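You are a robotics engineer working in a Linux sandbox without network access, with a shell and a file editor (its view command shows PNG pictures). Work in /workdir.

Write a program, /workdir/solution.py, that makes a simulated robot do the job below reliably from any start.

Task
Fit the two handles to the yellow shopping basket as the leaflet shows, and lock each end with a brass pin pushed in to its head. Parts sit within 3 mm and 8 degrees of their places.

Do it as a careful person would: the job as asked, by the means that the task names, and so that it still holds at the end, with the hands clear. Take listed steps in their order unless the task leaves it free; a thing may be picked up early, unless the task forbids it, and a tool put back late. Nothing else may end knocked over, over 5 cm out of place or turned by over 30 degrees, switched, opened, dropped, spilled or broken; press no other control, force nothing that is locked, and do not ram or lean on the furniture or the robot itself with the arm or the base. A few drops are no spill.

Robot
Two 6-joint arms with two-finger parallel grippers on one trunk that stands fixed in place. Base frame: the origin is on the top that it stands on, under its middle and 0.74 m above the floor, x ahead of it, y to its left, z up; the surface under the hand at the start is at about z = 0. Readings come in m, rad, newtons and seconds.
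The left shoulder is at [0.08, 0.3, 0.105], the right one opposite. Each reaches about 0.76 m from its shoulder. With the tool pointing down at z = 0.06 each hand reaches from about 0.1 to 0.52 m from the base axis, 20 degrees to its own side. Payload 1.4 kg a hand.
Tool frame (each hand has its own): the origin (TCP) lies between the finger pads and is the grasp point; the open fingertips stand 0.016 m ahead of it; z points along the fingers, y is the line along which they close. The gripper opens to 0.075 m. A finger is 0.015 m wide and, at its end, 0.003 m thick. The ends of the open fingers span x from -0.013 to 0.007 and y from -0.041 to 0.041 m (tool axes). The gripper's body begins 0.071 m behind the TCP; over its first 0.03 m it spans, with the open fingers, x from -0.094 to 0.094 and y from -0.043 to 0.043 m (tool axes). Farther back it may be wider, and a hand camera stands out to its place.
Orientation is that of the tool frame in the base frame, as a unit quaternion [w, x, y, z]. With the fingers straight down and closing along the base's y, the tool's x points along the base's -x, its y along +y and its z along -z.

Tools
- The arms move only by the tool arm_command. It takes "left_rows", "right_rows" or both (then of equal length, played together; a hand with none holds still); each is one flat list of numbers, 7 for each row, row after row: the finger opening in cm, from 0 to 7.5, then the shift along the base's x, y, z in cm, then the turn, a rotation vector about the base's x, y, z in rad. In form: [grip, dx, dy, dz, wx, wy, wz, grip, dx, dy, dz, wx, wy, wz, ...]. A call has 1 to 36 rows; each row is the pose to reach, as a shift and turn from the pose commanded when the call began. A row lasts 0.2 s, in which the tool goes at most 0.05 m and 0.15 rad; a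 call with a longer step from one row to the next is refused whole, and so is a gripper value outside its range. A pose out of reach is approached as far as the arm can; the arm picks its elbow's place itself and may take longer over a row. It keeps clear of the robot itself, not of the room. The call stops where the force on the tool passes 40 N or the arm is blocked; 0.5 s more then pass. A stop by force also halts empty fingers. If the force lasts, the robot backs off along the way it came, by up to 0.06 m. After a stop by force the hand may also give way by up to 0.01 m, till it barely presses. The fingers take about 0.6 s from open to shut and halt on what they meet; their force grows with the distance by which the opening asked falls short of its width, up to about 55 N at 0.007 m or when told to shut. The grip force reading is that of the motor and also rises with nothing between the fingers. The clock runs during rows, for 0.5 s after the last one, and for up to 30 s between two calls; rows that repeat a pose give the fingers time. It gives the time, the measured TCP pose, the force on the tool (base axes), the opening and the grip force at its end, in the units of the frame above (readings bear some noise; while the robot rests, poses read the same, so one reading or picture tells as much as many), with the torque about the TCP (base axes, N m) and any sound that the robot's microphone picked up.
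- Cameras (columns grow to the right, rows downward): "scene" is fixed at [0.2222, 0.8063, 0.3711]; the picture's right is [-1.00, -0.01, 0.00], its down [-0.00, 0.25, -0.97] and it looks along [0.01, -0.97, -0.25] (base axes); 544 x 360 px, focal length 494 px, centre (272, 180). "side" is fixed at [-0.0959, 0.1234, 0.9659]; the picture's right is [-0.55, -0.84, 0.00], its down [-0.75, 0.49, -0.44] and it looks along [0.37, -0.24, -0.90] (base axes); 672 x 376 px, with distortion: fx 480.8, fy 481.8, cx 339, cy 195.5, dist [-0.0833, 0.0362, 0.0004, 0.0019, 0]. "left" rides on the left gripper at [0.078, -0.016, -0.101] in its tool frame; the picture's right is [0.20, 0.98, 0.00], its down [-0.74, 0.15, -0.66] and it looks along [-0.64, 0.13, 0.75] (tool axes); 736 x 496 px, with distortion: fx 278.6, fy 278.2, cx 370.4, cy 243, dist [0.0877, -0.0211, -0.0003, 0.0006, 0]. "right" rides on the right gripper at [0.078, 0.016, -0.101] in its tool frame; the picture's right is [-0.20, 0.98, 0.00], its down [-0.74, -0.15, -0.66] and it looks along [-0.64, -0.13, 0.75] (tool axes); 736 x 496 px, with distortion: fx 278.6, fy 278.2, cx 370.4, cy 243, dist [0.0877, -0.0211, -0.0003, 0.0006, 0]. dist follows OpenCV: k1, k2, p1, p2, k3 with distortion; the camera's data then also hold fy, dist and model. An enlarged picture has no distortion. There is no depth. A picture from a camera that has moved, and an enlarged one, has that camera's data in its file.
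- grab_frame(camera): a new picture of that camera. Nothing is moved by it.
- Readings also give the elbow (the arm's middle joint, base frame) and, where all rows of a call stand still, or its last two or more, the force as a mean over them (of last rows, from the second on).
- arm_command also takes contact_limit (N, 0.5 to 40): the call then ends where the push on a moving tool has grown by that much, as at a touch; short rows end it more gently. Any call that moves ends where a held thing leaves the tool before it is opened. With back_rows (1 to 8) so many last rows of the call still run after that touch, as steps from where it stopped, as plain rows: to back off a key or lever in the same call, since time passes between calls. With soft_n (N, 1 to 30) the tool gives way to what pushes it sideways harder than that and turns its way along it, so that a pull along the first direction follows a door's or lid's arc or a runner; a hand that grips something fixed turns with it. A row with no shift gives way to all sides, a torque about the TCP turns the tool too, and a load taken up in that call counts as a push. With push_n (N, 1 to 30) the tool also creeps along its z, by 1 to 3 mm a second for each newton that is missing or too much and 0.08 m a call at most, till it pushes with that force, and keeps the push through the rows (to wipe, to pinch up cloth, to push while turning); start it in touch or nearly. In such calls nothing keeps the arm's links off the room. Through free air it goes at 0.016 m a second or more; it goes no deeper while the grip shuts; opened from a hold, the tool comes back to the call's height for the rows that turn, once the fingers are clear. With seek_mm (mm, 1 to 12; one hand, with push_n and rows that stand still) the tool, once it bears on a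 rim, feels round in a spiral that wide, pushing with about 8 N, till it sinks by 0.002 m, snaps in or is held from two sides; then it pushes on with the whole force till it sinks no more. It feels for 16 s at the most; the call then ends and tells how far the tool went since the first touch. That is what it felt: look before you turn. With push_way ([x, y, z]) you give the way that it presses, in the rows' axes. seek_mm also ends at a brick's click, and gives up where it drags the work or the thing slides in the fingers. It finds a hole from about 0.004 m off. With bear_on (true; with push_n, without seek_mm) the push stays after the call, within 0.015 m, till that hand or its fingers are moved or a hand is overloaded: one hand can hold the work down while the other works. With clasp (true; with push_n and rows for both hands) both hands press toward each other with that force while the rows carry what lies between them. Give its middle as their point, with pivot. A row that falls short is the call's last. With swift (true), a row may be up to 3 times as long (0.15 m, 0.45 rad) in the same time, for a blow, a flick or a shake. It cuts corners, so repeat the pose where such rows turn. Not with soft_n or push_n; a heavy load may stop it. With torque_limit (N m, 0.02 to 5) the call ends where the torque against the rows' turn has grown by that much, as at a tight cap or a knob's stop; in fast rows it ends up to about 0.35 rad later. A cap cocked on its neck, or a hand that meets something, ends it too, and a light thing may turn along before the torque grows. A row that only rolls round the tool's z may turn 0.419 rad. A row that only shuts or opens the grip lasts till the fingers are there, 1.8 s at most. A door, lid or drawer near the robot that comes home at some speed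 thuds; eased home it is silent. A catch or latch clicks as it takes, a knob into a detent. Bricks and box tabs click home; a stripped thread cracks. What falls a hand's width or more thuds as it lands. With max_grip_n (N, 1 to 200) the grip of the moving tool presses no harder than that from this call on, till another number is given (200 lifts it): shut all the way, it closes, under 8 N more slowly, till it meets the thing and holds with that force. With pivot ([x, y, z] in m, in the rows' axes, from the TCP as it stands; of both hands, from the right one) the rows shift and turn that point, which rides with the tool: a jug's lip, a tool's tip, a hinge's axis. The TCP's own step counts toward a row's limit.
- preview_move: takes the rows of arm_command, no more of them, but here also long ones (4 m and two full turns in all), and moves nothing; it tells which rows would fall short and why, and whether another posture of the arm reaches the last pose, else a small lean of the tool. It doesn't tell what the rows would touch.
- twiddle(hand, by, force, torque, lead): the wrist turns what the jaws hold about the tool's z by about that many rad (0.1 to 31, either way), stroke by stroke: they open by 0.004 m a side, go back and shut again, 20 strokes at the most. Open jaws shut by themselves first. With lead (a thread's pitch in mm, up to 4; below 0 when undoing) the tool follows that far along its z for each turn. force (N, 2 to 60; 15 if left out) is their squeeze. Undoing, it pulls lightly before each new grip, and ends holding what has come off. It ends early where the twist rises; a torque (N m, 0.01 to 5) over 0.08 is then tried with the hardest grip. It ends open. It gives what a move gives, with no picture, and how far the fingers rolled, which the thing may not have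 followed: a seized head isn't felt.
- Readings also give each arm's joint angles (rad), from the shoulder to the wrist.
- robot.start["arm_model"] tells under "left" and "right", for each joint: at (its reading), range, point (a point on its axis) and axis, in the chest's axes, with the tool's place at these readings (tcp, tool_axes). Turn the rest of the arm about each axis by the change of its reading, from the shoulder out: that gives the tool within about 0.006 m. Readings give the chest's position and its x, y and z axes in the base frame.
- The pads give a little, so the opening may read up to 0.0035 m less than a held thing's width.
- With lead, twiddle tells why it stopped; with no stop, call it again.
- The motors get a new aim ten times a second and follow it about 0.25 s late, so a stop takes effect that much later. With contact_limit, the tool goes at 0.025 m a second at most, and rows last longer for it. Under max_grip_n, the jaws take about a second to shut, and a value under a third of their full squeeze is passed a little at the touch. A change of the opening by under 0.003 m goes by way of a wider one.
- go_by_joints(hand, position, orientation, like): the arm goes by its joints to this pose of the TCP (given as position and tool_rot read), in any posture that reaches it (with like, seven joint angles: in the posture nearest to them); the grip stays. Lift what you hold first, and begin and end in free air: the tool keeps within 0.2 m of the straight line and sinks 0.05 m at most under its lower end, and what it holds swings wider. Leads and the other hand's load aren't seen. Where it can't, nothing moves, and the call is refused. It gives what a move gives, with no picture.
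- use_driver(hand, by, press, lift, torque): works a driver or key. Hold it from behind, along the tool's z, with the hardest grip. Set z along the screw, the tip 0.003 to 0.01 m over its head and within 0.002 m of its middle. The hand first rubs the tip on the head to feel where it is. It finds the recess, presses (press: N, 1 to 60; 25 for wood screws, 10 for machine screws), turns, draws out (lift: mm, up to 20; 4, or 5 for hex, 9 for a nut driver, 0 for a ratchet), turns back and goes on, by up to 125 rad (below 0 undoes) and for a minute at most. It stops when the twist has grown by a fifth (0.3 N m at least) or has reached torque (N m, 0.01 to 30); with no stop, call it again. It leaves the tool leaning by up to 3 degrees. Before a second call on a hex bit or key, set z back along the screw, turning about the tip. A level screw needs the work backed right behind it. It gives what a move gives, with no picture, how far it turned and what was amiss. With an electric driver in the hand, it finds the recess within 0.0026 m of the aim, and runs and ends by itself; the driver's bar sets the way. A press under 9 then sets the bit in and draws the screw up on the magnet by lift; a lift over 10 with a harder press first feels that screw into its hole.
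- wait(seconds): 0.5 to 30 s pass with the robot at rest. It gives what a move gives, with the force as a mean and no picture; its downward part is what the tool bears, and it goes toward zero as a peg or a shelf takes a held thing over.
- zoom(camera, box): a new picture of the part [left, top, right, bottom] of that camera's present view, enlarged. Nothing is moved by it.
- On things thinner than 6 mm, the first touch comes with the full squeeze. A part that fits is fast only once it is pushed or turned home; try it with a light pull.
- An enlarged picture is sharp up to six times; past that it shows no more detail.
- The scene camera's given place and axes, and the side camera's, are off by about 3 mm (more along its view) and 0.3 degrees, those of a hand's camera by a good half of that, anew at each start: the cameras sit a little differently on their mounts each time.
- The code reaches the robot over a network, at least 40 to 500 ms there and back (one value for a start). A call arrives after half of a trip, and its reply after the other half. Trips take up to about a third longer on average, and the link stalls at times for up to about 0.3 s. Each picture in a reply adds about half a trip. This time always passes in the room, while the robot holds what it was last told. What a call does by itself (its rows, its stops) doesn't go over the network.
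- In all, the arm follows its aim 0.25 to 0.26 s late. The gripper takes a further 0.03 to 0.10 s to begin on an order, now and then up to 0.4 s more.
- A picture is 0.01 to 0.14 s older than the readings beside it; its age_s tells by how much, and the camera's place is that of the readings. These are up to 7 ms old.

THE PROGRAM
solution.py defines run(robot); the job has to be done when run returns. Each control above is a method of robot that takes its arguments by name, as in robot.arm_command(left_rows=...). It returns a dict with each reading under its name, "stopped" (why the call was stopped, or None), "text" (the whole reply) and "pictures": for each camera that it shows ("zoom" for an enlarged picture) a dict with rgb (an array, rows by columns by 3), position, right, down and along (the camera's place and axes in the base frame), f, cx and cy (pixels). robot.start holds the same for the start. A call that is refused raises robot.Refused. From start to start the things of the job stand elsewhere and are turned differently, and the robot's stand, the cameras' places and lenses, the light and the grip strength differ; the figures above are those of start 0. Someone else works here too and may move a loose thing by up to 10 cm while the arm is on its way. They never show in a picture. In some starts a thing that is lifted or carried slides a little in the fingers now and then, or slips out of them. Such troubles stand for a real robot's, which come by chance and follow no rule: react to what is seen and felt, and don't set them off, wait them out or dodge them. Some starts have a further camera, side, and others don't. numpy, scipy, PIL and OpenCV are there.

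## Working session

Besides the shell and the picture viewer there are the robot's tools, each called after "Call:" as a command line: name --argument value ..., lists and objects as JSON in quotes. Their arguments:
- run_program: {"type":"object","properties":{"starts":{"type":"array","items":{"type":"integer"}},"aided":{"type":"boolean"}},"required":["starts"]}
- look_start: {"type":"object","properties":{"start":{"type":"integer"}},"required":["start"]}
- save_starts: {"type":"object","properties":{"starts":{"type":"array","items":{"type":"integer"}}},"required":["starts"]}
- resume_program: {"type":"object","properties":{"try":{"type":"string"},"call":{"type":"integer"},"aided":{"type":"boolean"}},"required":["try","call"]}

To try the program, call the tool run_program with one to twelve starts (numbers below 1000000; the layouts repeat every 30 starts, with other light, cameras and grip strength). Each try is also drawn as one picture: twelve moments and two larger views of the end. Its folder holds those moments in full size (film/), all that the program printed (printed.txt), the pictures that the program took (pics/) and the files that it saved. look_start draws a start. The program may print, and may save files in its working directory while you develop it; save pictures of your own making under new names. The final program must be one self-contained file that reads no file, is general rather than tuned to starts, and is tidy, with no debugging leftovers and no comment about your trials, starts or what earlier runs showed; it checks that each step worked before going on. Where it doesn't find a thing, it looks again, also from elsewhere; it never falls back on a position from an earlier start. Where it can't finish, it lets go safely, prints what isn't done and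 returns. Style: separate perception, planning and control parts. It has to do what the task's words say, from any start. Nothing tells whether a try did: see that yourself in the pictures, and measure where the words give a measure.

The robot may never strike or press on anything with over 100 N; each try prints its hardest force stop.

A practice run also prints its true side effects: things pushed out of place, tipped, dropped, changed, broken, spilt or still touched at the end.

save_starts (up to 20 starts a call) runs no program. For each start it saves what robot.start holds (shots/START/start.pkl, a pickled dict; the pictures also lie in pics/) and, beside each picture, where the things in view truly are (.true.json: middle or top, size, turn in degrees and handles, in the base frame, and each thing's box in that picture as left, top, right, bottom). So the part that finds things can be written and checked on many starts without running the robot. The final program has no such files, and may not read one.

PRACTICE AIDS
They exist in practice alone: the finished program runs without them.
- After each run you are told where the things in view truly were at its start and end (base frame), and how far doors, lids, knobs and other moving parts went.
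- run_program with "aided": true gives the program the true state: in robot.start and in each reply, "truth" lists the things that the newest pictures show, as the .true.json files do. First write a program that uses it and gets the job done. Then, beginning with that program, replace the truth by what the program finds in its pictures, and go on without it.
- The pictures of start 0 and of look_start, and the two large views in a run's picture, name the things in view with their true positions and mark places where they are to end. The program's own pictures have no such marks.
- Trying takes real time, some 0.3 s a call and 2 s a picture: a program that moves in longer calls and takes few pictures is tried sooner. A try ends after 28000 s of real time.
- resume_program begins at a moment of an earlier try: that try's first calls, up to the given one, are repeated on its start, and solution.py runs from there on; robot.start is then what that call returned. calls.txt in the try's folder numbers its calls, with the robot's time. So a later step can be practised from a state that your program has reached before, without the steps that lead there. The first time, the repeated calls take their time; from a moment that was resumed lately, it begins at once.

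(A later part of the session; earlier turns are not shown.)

Call:
run_program --starts '[20,21,22,23,24,25,26,27,28,29,19,11]' --aided true

```text
start 20: the program ran to its end; ended at 995 s after 627 calls; force stops 0; side effects: none; picture: runs/026_start20/film.png
truly, at the start (base frame, m): shopping basket middle [0.273, 0.016, 0.055], turned 88.0 degrees; basket handle middle [0.324, 0.153, 0.065], turned -88.0 degrees; brass pin middle [0.19, 0.223, 0.006], turned 41.0 degrees; brass pin middle [0.374, 0.314, 0.006], turned -119.0 degrees; basket handle middle [0.26, -0.115, 0.065], turned -90.0 degrees; brass pin middle [0.081, -0.158, 0.006], turned 71.0 degrees; brass pin middle [0.297, -0.247, 0.006], turned 106.0 degrees; wing nut middle [0.325, 0.395, 0.01], turned -20.0 degrees; handle holder middle [0.323, 0.178, 0.012], turned -88.0 degrees; strap guide middle [0.265, 0.37, 0.017], turned -90.0 degrees; brass spacer middle [0.265, 0.425, 0.011], turned -90.0 degrees; wing nut middle [0.325, 0.47, 0.01], turned -70.0 degrees; leaflet middle [0.552, 0.138, 0.133], turned -79.0 degrees; handle holder middle [0.26, -0.14, 0.012], turned -90.0 degrees; roller middle [0.2, 0.385, 0.011], turned -90.0 degrees; brass spacer middle [0.265, 0.475, 0.011], turned -90.0 degrees
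truly, at the end (base frame, m): shopping basket middle [0.285, 0.034, 0.055], turned 86.0 degrees; basket handle middle [0.291, 0.114, 0.133], turned -94.0 degrees; brass pin middle [0.328, -0.058, 0.089], turned -4.0 degrees; basket handle middle [0.279, -0.047, 0.133], turned -94.0 degrees; brass pin middle [0.229, -0.052, 0.089], turned -14.0 degrees; brass pin middle [0.242, 0.126, 0.089], turned 176.0 degrees; strap guide middle [0.265, 0.37, 0.017], turned -90.0 degrees; roller middle [0.2, 0.385, 0.011], turned -90.0 degrees; wing nut middle [0.325, 0.395, 0.01], turned -20.0 degrees; brass spacer middle [0.265, 0.425, 0.011], turned -90.0 degrees; roller middle [0.2, 0.455, 0.011], turned -90.0 degrees; brass spacer middle [0.265, 0.475, 0.011], turned -90.0 degrees; handle holder middle [0.323, 0.178, 0.012], turned -88.0 degrees; wing nut middle [0.325, 0.47, 0.01], turned -70.0 degrees; handle holder middle [0.26, -0.141, 0.012], turned -90.0 degrees; leaflet middle [0.552, 0.138, 0.133], turned -79.0 degrees
Trouble: the pin cannot reach its hole as it is held. 310
Trouble: the pin cannot reach its hole as it is held. 379
Both handles are fitted and locked.
real 1804 s cpu 152 calls 627 sim 994.4

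start 21: the program ran to its end; ended at 826 s after 563 calls; force stops 0; side effects: none; picture: runs/026_start21/film.png
truly, at the start (base frame, m): shopping basket middle [0.217, 0.015, 0.055], turned 110.0 degrees; basket handle middle [0.267, 0.2, 0.065], turned -85.0 degrees; brass pin middle [0.142, 0.227, 0.006], turned 50.0 degrees; brass pin middle [0.46, 0.202, 0.006], turned -175.0 degrees; basket handle middle [0.304, -0.181, 0.065], turned -93.0 degrees; brass pin middle [0.186, -0.204, 0.006], turned 20.0 degrees; brass pin middle [0.332, -0.262, 0.005], turned 86.0 degrees; wing nut middle [0.325, 0.345, 0.01], turned -20.0 degrees; strap guide middle [0.265, 0.32, 0.017], turned -90.0 degrees; handle holder middle [0.303, -0.206, 0.012], turned -93.0 degrees; wing nut middle [0.325, 0.42, 0.01], turned -70.0 degrees; handle holder middle [0.264, 0.225, 0.012], turned -85.0 degrees; brass spacer middle [0.265, 0.375, 0.011], turned -90.0 degrees; brass spacer middle [0.265, 0.425, 0.011], turned -90.0 degrees; roller middle [0.2, 0.335, 0.011], turned -90.0 degrees; leaflet middle [0.553, -0.114, 0.133], turned -102.0 degrees
truly, at the end (base frame, m): shopping basket middle [0.217, 0.003, 0.055], turned 108.0 degrees; basket handle middle [0.193, 0.08, 0.133], turned -73.0 degrees; brass pin middle [0.142, 0.227, 0.006], turned 50.0 degrees; brass pin middle [0.238, 0.102, 0.089], turned -165.0 degrees; basket handle middle [0.241, -0.074, 0.133], turned -72.0 degrees; brass pin middle [0.143, 0.072, 0.089], turned -160.0 degrees; strap guide middle [0.265, 0.32, 0.017], turned -90.0 degrees; brass spacer middle [0.265, 0.375, 0.011], turned -90.0 degrees; roller middle [0.2, 0.335, 0.011], turned -90.0 degrees; wing nut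 middle [0.325, 0.345, 0.01], turned -20.0 degrees; brass spacer middle [0.265, 0.425, 0.011], turned -90.0 degrees; roller middle [0.2, 0.405, 0.011], turned -90.0 degrees; wing nut middle [0.325, 0.42, 0.01], turned -70.0 degrees; handle holder middle [0.264, 0.225, 0.012], turned -85.0 degrees; handle holder middle [0.303, -0.205, 0.012], turned -93.0 degrees; leaflet middle [0.553, -0.114, 0.133], turned -102.0 degrees
Trouble: a pin is no longer where it was. 411
Trouble: a pin is no longer where it was. 464
Trouble: a pin is no longer where it was. 505
Trouble: a pin is no longer where it was. 560
Not done: 0 of 2 handles and 1 of 4 pins.
real 1698 s cpu 171 calls 563 sim 825.6

start 22: the program ran to its end; ended at 854 s after 568 calls; force stops 0; side effects: none; picture: runs/026_start22/film.png
truly, at the start (base frame, m): shopping basket middle [0.359, -0.049, 0.055], turned -10.0 degrees; basket handle middle [0.26, 0.135, 0.065], turned -90.0 degrees; brass pin middle [0.144, 0.208, 0.006], turned -135.0 degrees; brass pin middle [0.189, 0.002, 0.006], turned 68.0 degrees; basket handle middle [0.329, -0.216, 0.065], turned -87.0 degrees; brass pin middle [0.154, -0.08, 0.005], turned 148.0 degrees; brass pin middle [0.345, -0.381, 0.006], turned 139.0 degrees; handle holder middle [0.331, -0.241, 0.012], turned -87.0 degrees; wing nut middle [0.325, 0.295, 0.01], turned -20.0 degrees; wing nut middle [0.325, 0.37, 0.01], turned -70.0 degrees; strap guide middle [0.265, 0.27, 0.017], turned -90.0 degrees; brass spacer middle [0.265, 0.325, 0.011], turned -90.0 degrees; brass spacer middle [0.265, 0.375, 0.011], turned -90.0 degrees; handle holder middle [0.26, 0.16, 0.012], turned -90.0 degrees; roller middle [0.2, 0.285, 0.011], turned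 -90.0 degrees; roller middle [0.2, 0.355, 0.011], turned -90.0 degrees
truly, at the end (base frame, m): shopping basket middle [0.34, -0.034, 0.055], turned -3.0 degrees; basket handle middle [0.259, -0.029, 0.133], turned 177.0 degrees; brass pin middle [0.254, 0.021, 0.089], turned 88.0 degrees; brass pin middle [0.432, 0.011, 0.089], turned 86.0 degrees; basket handle middle [0.421, -0.038, 0.133], turned -3.0 degrees; brass pin middle [0.426, -0.088, 0.089], turned 84.0 degrees; brass pin middle [0.249, -0.078, 0.089], turned -94.0 degrees; strap guide middle [0.265, 0.27, 0.017], turned -90.0 degrees; brass spacer middle [0.265, 0.325, 0.011], turned -90.0 degrees; brass spacer middle [0.265, 0.375, 0.011], turned -90.0 degrees; roller middle [0.2, 0.355, 0.011], turned -90.0 degrees; wing nut middle [0.325, 0.37, 0.01], turned -70.0 degrees; wing nut middle [0.325, 0.295, 0.01], turned -20.0 degrees; roller middle [0.2, 0.285, 0.011], turned -90.0 degrees; handle holder middle [0.33, -0.239, 0.012], turned -87.0 degrees; handle holder middle [0.26, 0.16, 0.012], turned -90.0 degrees
Trouble: a pin is no longer where it was. 252
Both handles are fitted and locked.
real 1741 s cpu 178 calls 568 sim 853.6

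start 23: the program ran to its end; ended at 829 s after 582 calls; force stops 0; side effects: none; picture: runs/026_start23/film.png
truly, at the start (base frame, m): shopping basket middle [0.255, -0.07, 0.055], turned 2.0 degrees; basket handle middle [0.26, 0.135, 0.065], turned -90.0 degrees; brass pin middle [0.128, 0.073, 0.006], turned -115.0 degrees; brass pin middle [0.198, 0.214, 0.006], turned -91.0 degrees; basket handle middle [0.239, -0.228, 0.065], turned -91.0 degrees; wing nut middle [0.325, 0.295, 0.01], turned -20.0 degrees; wing nut middle [0.325, 0.37, 0.01], turned -70.0 degrees; strap guide middle [0.265, 0.27, 0.017], turned -90.0 degrees; brass spacer middle [0.265, 0.325, 0.011], turned -90.0 degrees; brass spacer middle [0.265, 0.375, 0.011], turned -90.0 degrees; handle holder middle [0.239, -0.253, 0.012], turned -91.0 degrees; handle holder middle [0.26, 0.16, 0.012], turned -90.0 degrees; roller middle [0.2, 0.285, 0.011], turned -90.0 degrees; roller middle [0.2, 0.355, 0.011], turned -90.0 degrees; cover plate middle [0.376, 0.56, 0.017], turned -90.0 degrees; leaflet middle [0.516, -0.038, 0.133], turned -93.0 degrees
truly, at the end (base frame, m): shopping basket middle [0.225, -0.069, 0.055], turned -1.0 degrees; basket handle middle [0.306, -0.07, 0.133], turned 179.0 degrees; brass pin middle [0.138, -0.017, 0.089], turned -92.0 degrees; brass pin middle [0.315, -0.021, 0.089], turned 87.0 degrees; basket handle middle [0.145, -0.067, 0.133], turned -1.0 degrees; brass pin middle [0.313, -0.12, 0.089], turned -86.0 degrees; strap guide middle [0.265, 0.27, 0.017], turned -90.0 degrees; brass spacer middle [0.265, 0.325, 0.011], turned -90.0 degrees; brass spacer middle [0.265, 0.375, 0.011], turned -90.0 degrees; wing nut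 middle [0.325, 0.295, 0.01], turned -20.0 degrees; wing nut middle [0.325, 0.37, 0.01], turned -70.0 degrees; roller middle [0.2, 0.355, 0.011], turned -90.0 degrees; roller middle [0.2, 0.285, 0.011], turned -90.0 degrees; handle holder middle [0.239, -0.253, 0.012], turned -91.0 degrees; handle holder middle [0.301, 0.135, 0.012], turned -94.0 degrees; cover plate middle [0.376, 0.56, 0.017], turned -90.0 degrees
Trouble: the left arm was stopped: out of reach. 392
Trouble: the right arm was stopped: out of reach. 445
While clearing the right hand: a pose is beyond the right arm's reach.
Both handles are fitted and locked.
real 1748 s cpu 190 calls 582 sim 828.7

start 24: the program ran to its end; ended at 831 s after 553 calls; force stops 0; side effects: none; picture: runs/026_start24/film.png
truly, at the start (base frame, m): shopping basket middle [0.18, -0.07, 0.055], turned 5.0 degrees; basket handle middle [0.319, 0.087, 0.065], turned -87.0 degrees; brass pin middle [0.08, 0.14, 0.006], turned 3.0 degrees; brass pin middle [0.175, 0.104, 0.006], turned 168.0 degrees; basket handle middle [0.239, -0.279, 0.065], turned -67.0 degrees; brass pin middle [0.324, -0.447, 0.006], turned 93.0 degrees; brass pin middle [0.4, -0.218, 0.006], turned 40.0 degrees; wing nut middle [0.325, 0.32, 0.01], turned -70.0 degrees; wing nut middle [0.325, 0.245, 0.01], turned -20.0 degrees; brass spacer middle [0.265, 0.275, 0.011], turned -90.0 degrees; brass spacer middle [0.265, 0.325, 0.011], turned -90.0 degrees; strap guide middle [0.265, 0.22, 0.017], turned -90.0 degrees; handle holder middle [0.248, -0.302, 0.012], turned -67.0 degrees; roller middle [0.2, 0.305, 0.011], turned -90.0 degrees; handle holder middle [0.318, 0.111, 0.012], turned -87.0 degrees; roller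 middle [0.2, 0.235, 0.011], turned -90.0 degrees
truly, at the end (base frame, m): shopping basket middle [0.214, -0.05, 0.055], turned 20.0 degrees; basket handle middle [0.29, -0.022, 0.133], turned 20.0 degrees; brass pin middle [0.114, -0.034, 0.089], turned -70.0 degrees; brass pin middle [0.28, 0.027, 0.089], turned 111.0 degrees; basket handle middle [0.139, -0.078, 0.133], turned 20.0 degrees; brass pin middle [0.148, -0.127, 0.089], turned -68.0 degrees; brass pin middle [0.315, -0.066, 0.089], turned 109.0 degrees; brass spacer middle [0.265, 0.325, 0.011], turned -90.0 degrees; handle holder middle [0.248, -0.302, 0.012], turned -67.0 degrees; brass spacer middle [0.265, 0.275, 0.011], turned -90.0 degrees; wing nut middle [0.325, 0.32, 0.01], turned -70.0 degrees; roller middle [0.2, 0.305, 0.011], turned -90.0 degrees; strap guide middle [0.265, 0.22, 0.017], turned -90.0 degrees; wing nut middle [0.325, 0.245, 0.01], turned -20.0 degrees; roller middle [0.2, 0.235, 0.011], turned -90.0 degrees; straightener base middle [0.26, 0.522, 0.03], turned -90.0 degrees
Both handles are fitted and locked.
real 1836 s cpu 206 calls 553 sim 830.7

start 25: the program ran to its end; ended at 768 s after 526 calls; force stops 0; side effects: none; picture: runs/026_start25/film.png
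truly, at the start (base frame, m): shopping basket middle [0.265, -0.054, 0.055], turned 176.0 degrees; basket handle middle [0.28, 0.153, 0.065], turned -88.0 degrees; brass pin middle [0.082, 0.108, 0.006], turned -101.0 degrees; brass pin middle [0.346, 0.096, 0.006], turned -152.0 degrees; basket handle middle [0.234, -0.209, 0.065], turned -93.0 degrees; brass pin middle [0.318, -0.322, 0.006], turned -83.0 degrees; brass pin middle [0.363, -0.229, 0.006], turned -109.0 degrees; wing nut middle [0.325, 0.295, 0.01], turned -20.0 degrees; wing nut middle [0.325, 0.37, 0.01], turned -70.0 degrees; strap guide middle [0.265, 0.27, 0.017], turned -90.0 degrees; brass spacer middle [0.265, 0.325, 0.011], turned -90.0 degrees; handle holder middle [0.279, 0.178, 0.012], turned -88.0 degrees; handle holder middle [0.233, -0.234, 0.012], turned -93.0 degrees; leaflet middle [0.556, -0.139, 0.133], turned -97.0 degrees; roller middle [0.2, 0.285, 0.011], turned -90.0 degrees; roller middle [0.2, 0.355, 0.011], turned -90.0 degrees
truly, at the end (base frame, m): shopping basket middle [0.261, -0.054, 0.055], turned 179.0 degrees; basket handle middle [0.342, -0.056, 0.133], turned -1.0 degrees; brass pin middle [0.174, -0.003, 0.089], turned -91.0 degrees; brass pin middle [0.351, -0.006, 0.089], turned 91.0 degrees; basket handle middle [0.181, -0.053, 0.133], turned -1.0 degrees; brass pin middle [0.172, -0.102, 0.089], turned -91.0 degrees; brass pin middle [0.349, -0.106, 0.089], turned -90.0 degrees; strap guide middle [0.265, 0.27, 0.017], turned -90.0 degrees; brass spacer middle [0.265, 0.325, 0.011], turned -90.0 degrees; brass spacer middle [0.265, 0.375, 0.011], turned -90.0 degrees; roller middle [0.2, 0.355, 0.011], turned -90.0 degrees; roller middle [0.2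, 0.285, 0.011], turned -90.0 degrees; wing nut middle [0.325, 0.37, 0.01], turned -70.0 degrees; handle holder middle [0.233, -0.234, 0.012], turned -93.0 degrees; wing nut middle [0.325, 0.295, 0.01], turned -20.0 degrees; handle holder middle [0.278, 0.178, 0.012], turned -88.0 degrees
Trouble: a pin is no longer where it was. 299
Both handles are fitted and locked.
real 1650 s cpu 184 calls 526 sim 768.1

start 26: the program ran to its end; ended at 740 s after 487 calls; force stops 0; side effects: none; picture: runs/026_start26/film.png
truly, at the start (base frame, m): shopping basket middle [0.189, -0.062, 0.055], turned 179.0 degrees; basket handle middle [0.25, 0.142, 0.065], turned -89.0 degrees; brass pin middle [0.341, 0.075, 0.006], turned 96.0 degrees; brass pin middle [0.415, 0.242, 0.006], turned -178.0 degrees; basket handle middle [0.26, -0.215, 0.065], turned -90.0 degrees; brass pin middle [0.193, -0.296, 0.005], turned -99.0 degrees; brass pin middle [0.218, -0.35, 0.006], turned -8.0 degrees; wing nut middle [0.325, 0.295, 0.01], turned -20.0 degrees; wing nut middle [0.325, 0.37, 0.01], turned -70.0 degrees; strap guide middle [0.265, 0.27, 0.017], turned -90.0 degrees; brass spacer middle [0.265, 0.325, 0.011], turned -90.0 degrees; handle holder middle [0.26, -0.24, 0.012], turned -90.0 degrees; brass spacer middle [0.265, 0.375, 0.011], turned -90.0 degrees; handle holder middle [0.25, 0.167, 0.012], turned -89.0 degrees; roller middle [0.2, 0.285, 0.011], turned -90.0 degrees; roller middle [0.2, 0.355, 0.011], turned -90.0 degrees
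truly, at the end (base frame, m): shopping basket middle [0.21, -0.062, 0.055], turned 176.0 degrees; basket handle middle [0.129, -0.056, 0.133], turned 176.0 degrees; brass pin middle [0.126, -0.005, 0.089], turned -98.0 degrees; brass pin middle [0.302, -0.019, 0.089], turned 95.0 degrees; basket handle middle [0.291, -0.068, 0.133], turned -4.0 degrees; brass pin middle [0.118, -0.105, 0.089], turned -96.0 degrees; strap guide middle [0.265, 0.27, 0.017], turned -90.0 degrees; brass spacer middle [0.265, 0.325, 0.011], turned -90.0 degrees; brass spacer middle [0.265, 0.375, 0.011], turned -90.0 degrees; wing nut middle [0.325, 0.295, 0.01], turned -20.0 degrees; wing nut middle [0.325, 0.37, 0.01], turned -70.0 degrees; roller middle [0.2, 0.355, 0.011], turned -90.0 degrees; roller middle [0.2, 0.285, 0.011], turned -90.0 degrees; handle holder middle [0.26, -0.24, 0.012], turned -90.0 degrees; handle holder middle [0.25, 0.167, 0.012], turned -89.0 degrees; straightener base middle [0.26, 0.572, 0.03], turned -90.0 degrees
Trouble: a pin is no longer where it was. 171
Both handles are fitted and locked.
real 1563 s cpu 150 calls 487 sim 740.2

start 27: the program ran to its end; ended at 1184 s after 792 calls; force stops 0; side effects: none; picture: runs/026_start27/film.png
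truly, at the start (base frame, m): shopping basket middle [0.271, -0.025, 0.055], turned 171.0 degrees; basket handle middle [0.213, 0.138, 0.065], turned -84.0 degrees; brass pin middle [0.3, 0.288, 0.006], turned -146.0 degrees; brass pin middle [0.327, 0.167, 0.006], turned -31.0 degrees; basket handle middle [0.203, -0.206, 0.065], turned -92.0 degrees; brass pin middle [0.127, -0.008, 0.006], turned -80.0 degrees; brass pin middle [0.37, -0.208, 0.006], turned -93.0 degrees; wing nut middle [0.275, 0.345, 0.01], turned -20.0 degrees; wing nut middle [0.275, 0.42, 0.01], turned -70.0 degrees; strap guide middle [0.215, 0.32, 0.017], turned -90.0 degrees; handle holder middle [0.202, -0.231, 0.012], turned -92.0 degrees; brass spacer middle [0.215, 0.375, 0.011], turned -90.0 degrees; brass spacer middle [0.215, 0.425, 0.011], turned -90.0 degrees; handle holder middle [0.211, 0.163, 0.012], turned -84.0 degrees; roller middle [0.15, 0.335, 0.011], turned -90.0 degrees; leaflet middle [0.509, 0.032, 0.133], turned -85.0 degrees
truly, at the end (base frame, m): shopping basket middle [0.245, -0.043, 0.055], turned 169.0 degrees; basket handle middle [0.166, -0.028, 0.133], turned 169.0 degrees; brass pin middle [0.167, 0.023, 0.089], turned -100.0 degrees; brass pin middle [0.342, -0.01, 0.089], turned 89.0 degrees; basket handle middle [0.324, -0.058, 0.133], turned -11.0 degrees; brass pin middle [0.323, -0.108, 0.089], turned -103.0 degrees; strap guide middle [0.215, 0.32, 0.017], turned -90.0 degrees; wing nut middle [0.275, 0.345, 0.01], turned -20.0 degrees; brass spacer middle [0.215, 0.375, 0.011], turned -90.0 degrees; wing nut middle [0.275, 0.42, 0.01], turned -70.0 degrees; brass spacer middle [0.215, 0.425, 0.011], turned -90.0 degrees; roller middle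 [0.15, 0.335, 0.011], turned -90.0 degrees; handle holder middle [0.202, -0.231, 0.012], turned -92.0 degrees; roller middle [0.15, 0.405, 0.011], turned -90.0 degrees; handle holder middle [0.211, 0.163, 0.012], turned -84.0 degrees; cover plate middle [0.326, 0.61, 0.017], turned -90.0 degrees
Trouble: a pin is no longer where it was. 255
Trouble: a pin is not in its hole. 571
Trouble: the right arm was stopped: stopped in row 11 (right hand): the held thing left the tool; the commanded pose is now the measured one. 663
Both handles are fitted and locked.
real 2222 s cpu 289 calls 792 sim 1183.6

start 28: the program ran to its end; ended at 593 s after 392 calls; force stops 0; side effects: none; picture: runs/026_start28/film.png
truly, at the start (base frame, m): shopping basket middle [0.233, -0.101, 0.055], turned -5.0 degrees; basket handle middle [0.293, 0.072, 0.065], turned -92.0 degrees; brass pin middle [0.179, 0.083, 0.006], turned 155.0 degrees; brass pin middle [0.396, -0.006, 0.006], turned -18.0 degrees; basket handle middle [0.218, -0.341, 0.065], turned -84.0 degrees; brass pin middle [0.237, -0.27, 0.006], turned -34.0 degrees; brass pin middle [0.331, -0.464, 0.006], turned 170.0 degrees; wing nut middle [0.325, 0.27, 0.01], turned -70.0 degrees; wing nut middle [0.325, 0.195, 0.01], turned -20.0 degrees; brass spacer middle [0.265, 0.275, 0.011], turned -90.0 degrees; brass spacer middle [0.265, 0.225, 0.011], turned -90.0 degrees; cover plate middle [0.376, 0.46, 0.017], turned -90.0 degrees; plate rest middle [0.375, 0.46, 0.007], turned -90.0 degrees; strap guide middle [0.265, 0.17, 0.017], turned -90.0 degrees; roller middle [0.2, 0.255, 0.011], turned -90.0 degrees; straightener base middle [0.26, 0.472, 0.03], turned -90.0 degrees
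truly, at the end (base frame, m): shopping basket middle [0.234, -0.1, 0.055], turned -5.0 degrees; basket handle middle [0.314, -0.107, 0.133], turned -5.0 degrees; brass pin middle [0.15, -0.042, 0.089], turned -98.0 degrees; brass pin middle [0.326, -0.058, 0.089], turned 85.0 degrees; basket handle middle [0.153, -0.093, 0.133], turned -5.0 degrees; brass pin middle [0.141, -0.142, 0.089], turned -96.0 degrees; brass pin middle [0.317, -0.157, 0.089], turned 84.0 degrees; brass spacer middle [0.265, 0.275, 0.011], turned -90.0 degrees; handle holder middle [0.221, -0.366, 0.012], turned -84.0 degrees; wing nut middle [0.325, 0.27, 0.01], turned -70.0 degrees; brass spacer middle [0.265, 0.225, 0.011], turned -90.0 degrees; roller middle [0.2, 0.255, 0.011], turned -90.0 degrees; strap guide middle [0.265, 0.17, 0.017], turned -90.0 degrees; straightener base middle [0.26, 0.472, 0.03], turned -90.0 degrees; wing nut middle [0.325, 0.195, 0.01], turned -20.0 degrees; cover plate middle [0.376, 0.46, 0.017], turned -90.0 degrees
Both handles are fitted and locked.
real 1272 s cpu 105 calls 392 sim 593.3

start 29: the program ran to its end; ended at 689 s after 437 calls; force stops 0; side effects: none; picture: runs/026_start29/film.png
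truly, at the start (base frame, m): shopping basket middle [0.287, 0.138, 0.055], turned 92.0 degrees; basket handle middle [0.217, 0.306, 0.065], turned -97.0 degrees; brass pin middle [0.187, -0.011, 0.006], turned -60.0 degrees; brass pin middle [0.39, 0.273, 0.006], turned -72.0 degrees; basket handle middle [0.21, -0.065, 0.065], turned -90.0 degrees; brass pin middle [0.095, -0.018, 0.006], turned 99.0 degrees; brass pin middle [0.34, 0.011, 0.006], turned -42.0 degrees; handle holder middle [0.221, 0.331, 0.012], turned -97.0 degrees; wing nut middle [0.275, 0.445, 0.01], turned -20.0 degrees; strap guide middle [0.215, 0.42, 0.017], turned -90.0 degrees; leaflet middle [0.561, 0.09, 0.133], turned -94.0 degrees; roller middle [0.15, 0.435, 0.011], turned -90.0 degrees; handle holder middle [0.21, -0.09, 0.012], turned -90.0 degrees; brass spacer middle [0.215, 0.525, 0.011], turned -90.0 degrees; roller middle [0.15, 0.505, 0.011], turned -90.0 degrees; cover plate middle [0.326, 0.71, 0.017], turned -90.0 degrees
truly, at the end (base frame, m): shopping basket middle [0.29, 0.134, 0.055], turned 94.0 degrees; basket handle middle [0.285, 0.214, 0.133], turned -86.0 degrees; brass pin middle [0.234, 0.219, 0.089], turned -173.0 degrees; brass pin middle [0.334, 0.225, 0.089], turned -177.0 degrees; basket handle middle [0.295, 0.053, 0.133], turned -86.0 degrees; brass pin middle [0.246, 0.042, 0.089], turned 2.0 degrees; brass pin middle [0.345, 0.049, 0.089], turned 3.0 degrees; handle holder middle [0.221, 0.331, 0.012], turned -97.0 degrees; strap guide middle [0.215, 0.42, 0.017], turned -90.0 degrees; wing nut middle [0.275, 0.445, 0.01], turned -20.0 degrees; brass spacer middle [0.215, 0.475, 0.011], turned -90.0 degrees; roller middle [0.15, 0.435, 0.011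], turned -90.0 degrees; roller middle [0.15, 0.505, 0.011], turned -90.0 degrees; handle holder middle [0.21, -0.09, 0.012], turned -90.0 degrees; leaflet middle [0.561, 0.09, 0.133], turned -94.0 degrees
Both handles are fitted and locked.
real 1364 s cpu 107 calls 437 sim 689.2

start 19: the program ran to its end; ended at 847 s after 561 calls; force stops 0; side effects: none; picture: runs/026_start19/film.png
truly, at the start (base frame, m): shopping basket middle [0.255, 0.007, 0.055], turned -61.0 degrees; basket handle middle [0.26, 0.185, 0.065], turned -90.0 degrees; brass pin middle [0.058, 0.139, 0.006], turned -148.0 degrees; brass pin middle [0.392, 0.19, 0.006], turned -14.0 degrees; basket handle middle [0.26, -0.165, 0.065], turned -90.0 degrees; brass pin middle [0.105, -0.156, 0.006], turned -42.0 degrees; brass pin middle [0.436, -0.233, 0.006], turned 85.0 degrees; wing nut middle [0.325, 0.345, 0.01], turned -20.0 degrees; strap guide middle [0.265, 0.32, 0.017], turned -90.0 degrees; wing nut middle [0.325, 0.42, 0.01], turned -70.0 degrees; brass spacer middle [0.265, 0.375, 0.011], turned -90.0 degrees; handle holder middle [0.26, 0.21, 0.012], turned -90.0 degrees; handle holder middle [0.26, -0.19, 0.012], turned -90.0 degrees; brass spacer middle [0.265, 0.425, 0.011], turned -90.0 degrees; roller middle [0.2, 0.335, 0.011], turned -90.0 degrees; roller middle [0.2, 0.405, 0.011], turned -90.0 degrees
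truly, at the end (base frame, m): shopping basket middle [0.256, 0.025, 0.055], turned -81.0 degrees; basket handle middle [0.243, 0.105, 0.133], turned -81.0 degrees; brass pin middle [0.039, 0.123, 0.006], turned 36.0 degrees; brass pin middle [0.221, -0.07, 0.089], turned 6.0 degrees; basket handle middle [0.269, -0.055, 0.133], turned -81.0 degrees; brass pin middle [0.105, -0.156, 0.006], turned -42.0 degrees; brass pin middle [0.319, -0.054, 0.089], turned -172.0 degrees; strap guide middle [0.265, 0.32, 0.017], turned -90.0 degrees; brass spacer middle [0.265, 0.375, 0.011], turned -90.0 degrees; wing nut middle [0.325, 0.345, 0.01], turned -20.0 degrees; roller middle [0.2, 0.335, 0.011], turned -90.0 degrees; brass spacer middle [0.265, 0.425, 0.011], turned -90.0 degrees; wing nut middle [0.325, 0.42, 0.01], turned -70.0 degrees; handle holder middle [0.26, 0.21, 0.012], turned -90.0 degrees; roller middle [0.2, 0.405, 0.011], turned -90.0 degrees; handle holder middle [0.26, -0.19, 0.012], turned -90.0 degrees
Trouble: a pin is no longer where it was. 178
Trouble: the right arm was stopped: out of reach. 325
Trouble: the left arm was stopped: out of reach. 481
Trouble: the fingers did not get a proper hold. 559
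Not done: 0 of 2 handles and 2 of 4 pins.
real 1686 s cpu 169 calls 561 sim 847.1

start 11: the program ran to its end; ended at 974 s after 601 calls; force stops 0; side effects: none; picture: runs/026_start11/film.png
truly, at the start (base frame, m): shopping basket middle [0.223, -0.03, 0.055], turned -116.0 degrees; basket handle middle [0.26, 0.135, 0.065], turned -90.0 degrees; brass pin middle [0.143, 0.204, 0.006], turned -120.0 degrees; brass pin middle [0.456, 0.138, 0.006], turned 45.0 degrees; basket handle middle [0.23, -0.204, 0.065], turned -84.0 degrees; brass pin middle [0.355, -0.215, 0.006], turned -119.0 degrees; brass pin middle [0.336, -0.342, 0.006], turned 121.0 degrees; wing nut middle [0.325, 0.295, 0.01], turned -20.0 degrees; wing nut middle [0.325, 0.37, 0.01], turned -70.0 degrees; strap guide middle [0.265, 0.27, 0.017], turned -90.0 degrees; brass spacer middle [0.265, 0.325, 0.011], turned -90.0 degrees; brass spacer middle [0.265, 0.375, 0.011], turned -90.0 degrees; handle holder middle [0.233, -0.229, 0.012], turned -84.0 degrees; handle holder middle [0.26, 0.16, 0.012], turned -90.0 degrees; leaflet middle [0.534, -0.12, 0.133], turned -95.0 degrees; roller middle [0.2, 0.285, 0.011], turned -90.0 degrees
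truly, at the end (base frame, m): shopping basket middle [0.226, -0.051, 0.055], turned -93.0 degrees; basket handle middle [0.23, 0.029, 0.133], turned -93.0 degrees; brass pin middle [0.072, 0.166, 0.006], turned -104.0 degrees; basket handle middle [0.222, -0.131, 0.133], turned -93.0 degrees; brass pin middle [0.28, 0.035, 0.089], turned 177.0 degrees; brass pin middle [0.181, 0.04, 0.089], turned 178.0 degrees; strap guide middle [0.265, 0.27, 0.017], turned -90.0 degrees; brass spacer middle [0.265, 0.325, 0.011], turned -90.0 degrees; brass spacer middle [0.265, 0.375, 0.011], turned -90.0 degrees; wing nut middle [0.325, 0.295, 0.01], turned -20.0 degrees; wing nut middle [0.325, 0.37, 0.01], turned -70.0 degrees; roller middle [0.2, 0.355, 0.011], turned -90.0 degrees; roller middle [0.2, 0.285, 0.011], turned -90.0 degrees; handle holder middle [0.233, -0.229, 0.012], turned -84.0 degrees; handle holder middle [0.26, 0.16, 0.012], turned -90.0 degrees; cover plate middle [0.376, 0.56, 0.017], turned -90.0 degrees
Trouble: a pin is no longer where it was. 454
Trouble: the left arm was stopped: out of reach. 501
Trouble: the left arm was stopped: out of reach. 553
Trouble: the left arm was stopped: out of reach. 599
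Not done: 0 of 2 handles and 1 of 4 pins.
real 1858 s cpu 190 calls 601 sim 974.1
```

```bash
cd /workdir; for s in 21 11 19; do echo "== $s"; grep -n "STEP\|TROUBLE\|REPLAN\|RETRY\|call " runs/026_start$s/trace.txt | sed 's/  */ /g' | cut -d: -f2- | cut -c1-210; done
```

```text
== 21
56 121s STEP seat_handle -1.0 room 0.0157 [ -17. -0. 113. -169.2 0. -61.6] penalty 0.0024 0.007
116 192s STEP seat_handle -1.0 room 0.022 [-21.2 0. 110.4 0. 155. 0. ] penalty 0.0012 0.007
180 248s STEP insert_pin -1.0 room 0.0168 [ -3.8 0. 10.6 180. -0. 0. ] penalty 0.0 0.007
234 314s STEP insert_pin 1.0 room 0.0147 [ -8.7 0. 11. 0. 147. 0. ] penalty 0.0017 0.007
286 369s STEP 1.0 room 0.015 [-21.7 0. 5.3 0. 135. 0. ] penalty 0.0 0.007
306 394s STEP shift_pin -1.0 room -1.0 [ 8.3 4.4 11.3 119.3 -119.3 15.7] penalty 0.007 0.007
338 432s STEP insert_pin -1.0 room 0.0203 [ -7.1 0. 11.3 179. -0. 18.8] penalty 0.0006 0.007
387 485s STEP -1.0 room 0.015 [-15.1 0. 12.3 179.3 -0. 15.7] penalty 0.0 0.007
404 508s STEP shift_pin -1.0 room -1.0 [-10.4 2.2 12.3 -4.9 134.6 -11.8] penalty 0.0062 0.007
411 521s TROUBLE a pin is no longer where it was
455 614s STEP shift_pin -1.0 room -1.0 [-10.4 2.2 12.3 -4.9 134.6 -11.8] penalty 0.0062 0.007
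464 630s TROUBLE a pin is no longer where it was
501 700s STEP shift_pin -1.0 room -1.0 [-10.4 2.2 12.3 -4.9 134.6 -11.8] penalty 0.0062 0.007
505 711s TROUBLE a pin is no longer where it was
545 791s STEP shift_pin -1.0 room -1.0 [-10.4 2.2 12.3 -4.9 134.6 -11.8] penalty 0.0062 0.007
549 803s REPLAN a pin lies elsewhere
549 803s STEP shift_pin -1.0 room -1.0 [ 7.6 -2.2 12.3 -157.7 -5.7 65.3] penalty 0.0062 0.007
552 807s REPLAN a pin lies elsewhere
552 807s STEP shift_pin -1.0 room -1.0 [-10.4 2.2 12.3 -4.9 134.6 -11.8] penalty 0.0062 0.007
560 815s TROUBLE a pin is no longer where it was
== 11
55 144s STEP seat_handle 1.0 room 0.022 [-21.2 0. 110.4 0. 155. 0. ] penalty 0.0012 0.007
107 199s STEP slide_basket 1.0 room -1.0 [-105. 6. 98. 127.3 127.3 0. ] penalty 0.0 0.007
117 242s STEP seat_handle -1.0 room 0.0077 [ 26.9 0. 101.5 0. 150. 0. ] penalty 0.0072 0.007
186 309s STEP insert_pin -1.0 room 0.0128 [ -0.1 -0. 11.4 -178.9 0. 20.4] penalty 0.0007 0.007
246 386s STEP -1.0 room 0.0135 [ -8.7 0. 14.3 -178.9 0. 20.4] penalty 0.0 0.007
270 413s STEP -1.0 room 0.015 [-12.4 0. 13.5 180. -0. 0. ] penalty 0.0 0.007
291 438s STEP insert_pin 1.0 room 0.0094 [ -8.7 2.3 13.2 -3.8 146.5 -12.8] penalty 0.0039 0.007
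344 509s STEP 1.0 room 0.015 [-21.7 0. 5.3 0. 135. 0. ] penalty 0.0 0.007
369 536s STEP shift_pin 1.0 room -1.0 [ 4.3 2.4 13.7 164.5 -3.9 -44.1] penalty 0.0054 0.007
402 582s STEP insert_pin -1.0 room 0.0183 [ -7.1 0. 11.3 179. -0. 18.8] penalty 0.0006 0.007
450 654s STEP shift_pin 1.0 room -1.0 [ 0.9 0. 11.3 -0. -165. -0. ] penalty 0.0008 0.007
454 664s TROUBLE a pin is no longer where it was
492 751s STEP shift_pin 1.0 room -1.0 [ -5.8 2.4 13.7 -1.9 164.4 -14.4] penalty 0.0029 0.007
501 766s [call arm_command None {'left hand out of reach, approached as far as the arm can': "row 1 (row 1: the arm would meet the robot's body; short by 0.008 m and 0.0 rad)"} ]
501 766s TROUBLE the left arm was stopped: out of reach
543 859s STEP shift_pin 1.0 room -1.0 [ -3.3 0. 10.6 0. 180. 0. ] penalty 0.0 0.007
553 875s [call arm_command None {'left hand out of reach, approached as far as the arm can': "row 1 (row 1: the arm would meet the robot's body; short by 0.008 m and 0.017 rad)"} ]
553 875s TROUBLE the left arm was stopped: out of reach
591 954s STEP shift_pin 1.0 room -1.0 [ -3.3 0. 10.6 0. 180. 0. ] penalty 0.0 0.007
599 969s [call arm_command None {'left hand out of reach, approached as far as the arm can': "row 1 (row 1: the arm would meet the robot's body; short by 0.007 m and 0.017 rad)"} ]
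599 969s TROUBLE the left arm was stopped: out of reach
== 19
60 143s STEP seat_handle -1.0 room 0.022 [-21.2 0. 110.4 0. 155. 0. ] penalty 0.0012 0.007
109 193s STEP slide_basket 1.0 room -1.0 [ -5.6 70. 95.9 0. 160. 0. ] penalty 0.0008 0.007
120 225s STEP seat_handle 1.0 room 0.0164 [ 26.6 0. 100.7 0. 140. 0. ] penalty 0.008 0.007
171 277s STEP insert_pin -1.0 room 0.0161 [ -3.8 2.3 12.8 170. -0. 0. ] penalty 0.0021 0.007
178 288s TROUBLE a pin is no longer where it was
223 371s STEP insert_pin 1.0 room 0.0128 [ -0.1 -0. 11.4 -178.9 0. 20.4] penalty 0.0007 0.007
279 436s STEP 1.0 room 0.0135 [ -8.7 0. 14.3 -178.9 0. 20.4] penalty 0.0 0.007
305 464s STEP insert_pin -1.0 room 0.0071 [ -8. 0. 11.3 0. 152. 0. ] penalty 0.0045 0.007
316 485s [call arm_command None {'right hand out of reach, approached as far as the arm can': "row 3 (row 3: the arm would meet the robot's body; short by 0.004 m and 0.0 rad)"} ]
317 486s [call arm_command None {'right hand out of reach, approached as far as the arm can': "row 1 (row 1: the arm would meet the robot's body; short by 0.005 m and 0.017 rad)"} ]
318 487s [call arm_command None {'right hand out of reach, approached as far as the arm can': "row 1 (row 1: the arm would meet the robot's body; short by 0.006 m and 0.017 rad)"} ]
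319 488s [call arm_command None {'right hand out of reach, approached as far as the arm can': "row 1 (row 1: the arm would meet the robot's body; short by 0.003 m and 0.0 rad)"} ]
320 488s [call arm_command None {'right hand out of reach, approached as far as the arm can': "row 1 (row 1: the arm would meet the robot's body; short by 0.003 m and 0.0 rad)"} ]
321 489s [call arm_command None {'right hand out of reach, approached as far as the arm can': "row 1 (row 1: the arm would meet the robot's body; short by 0.003 m and 0.0 rad)"} ]
322 490s [call arm_command None {'right hand out of reach, approached as far as the arm can': "row 1 (row 1: the arm would meet the robot's body; short by 0.004 m and 0.0 rad)"} ]
323 491s [call arm_command None {'right hand out of reach, approached as far as the arm can': "row 1 (row 1: the arm would meet the robot's body; short by 0.004 m and 0.0 rad)"} ]
325 493s [call arm_command None {'right hand out of reach, approached as far as the arm can': "row 2 (row 2: the arm would meet the robot's body; short by 0.006 m and 0.0 rad)"} ]
325 493s TROUBLE the right arm was stopped: out of reach
368 578s STEP shift_pin -1.0 room -1.0 [ 0.4 -0. 11.5 -178.5 0. 23.5] penalty 0.0008 0.007
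400 618s STEP insert_pin -1.0 room 0.0192 [ -7.1 0. 11.3 179. -0. 18.8] penalty 0.0006 0.007
454 678s STEP -1.0 room 0.015 [-18.6 0. 9.7 175.7 -0. 39. ] penalty 0.0 0.007
472 695s STEP insert_pin 1.0 room 0.0148 [ -8.7 2.3 13.2 -3.8 146.5 -12.8] penalty 0.0039 0.007
481 711s [call arm_command None {'left hand out of reach, approached as far as the arm can': "row 2 (row 2: the arm would meet the robot's body; short by 0.003 m and 0.0 rad)"} ]
481 711s TROUBLE the left arm was stopped: out of reach
526 805s STEP insert_pin 1.0 room 0.0129 [ -8. 0. 11.3 0. 152. 0. ] penalty 0.0015 0.007
538 822s [call arm_command None {'left hand out of reach, approached as far as the arm can': "row 1 (row 1: the arm would meet the robot's body; short by 0.003 m and 0.0 rad)"} ]
549 832s [call arm_command None {'left hand out of reach, approached as far as the arm can': "row 1 (row 1: the arm would meet the robot's body; short by 0.003 m and 0.0 rad)"} ]
553 836s [call arm_command None {'left hand out of reach, approached as far as the arm can': "row 1 (row 1: the arm would meet the robot's body; short by 0.003 m and 0.0 rad)"} ]
554 837s [call arm_command None {'left hand out of reach, approached as far as the arm can': "row 1 (row 1: the arm would meet the robot's body; short by 0.003 m and 0.0 rad)"} ]
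556 838s [call arm_command None {'left hand out of reach, approached as far as the arm can': "row 1 (row 1: the arm would meet the robot's body; short by 0.004 m and 0.0 rad)"} ]
557 839s [call arm_command None {'left hand out of reach, approached as far as the arm can': "row 1 (row 1: the arm would meet the robot's body; short by 0.004 m and 0.0 rad)"} ]
559 841s TROUBLE the fingers did not get a proper hold
```

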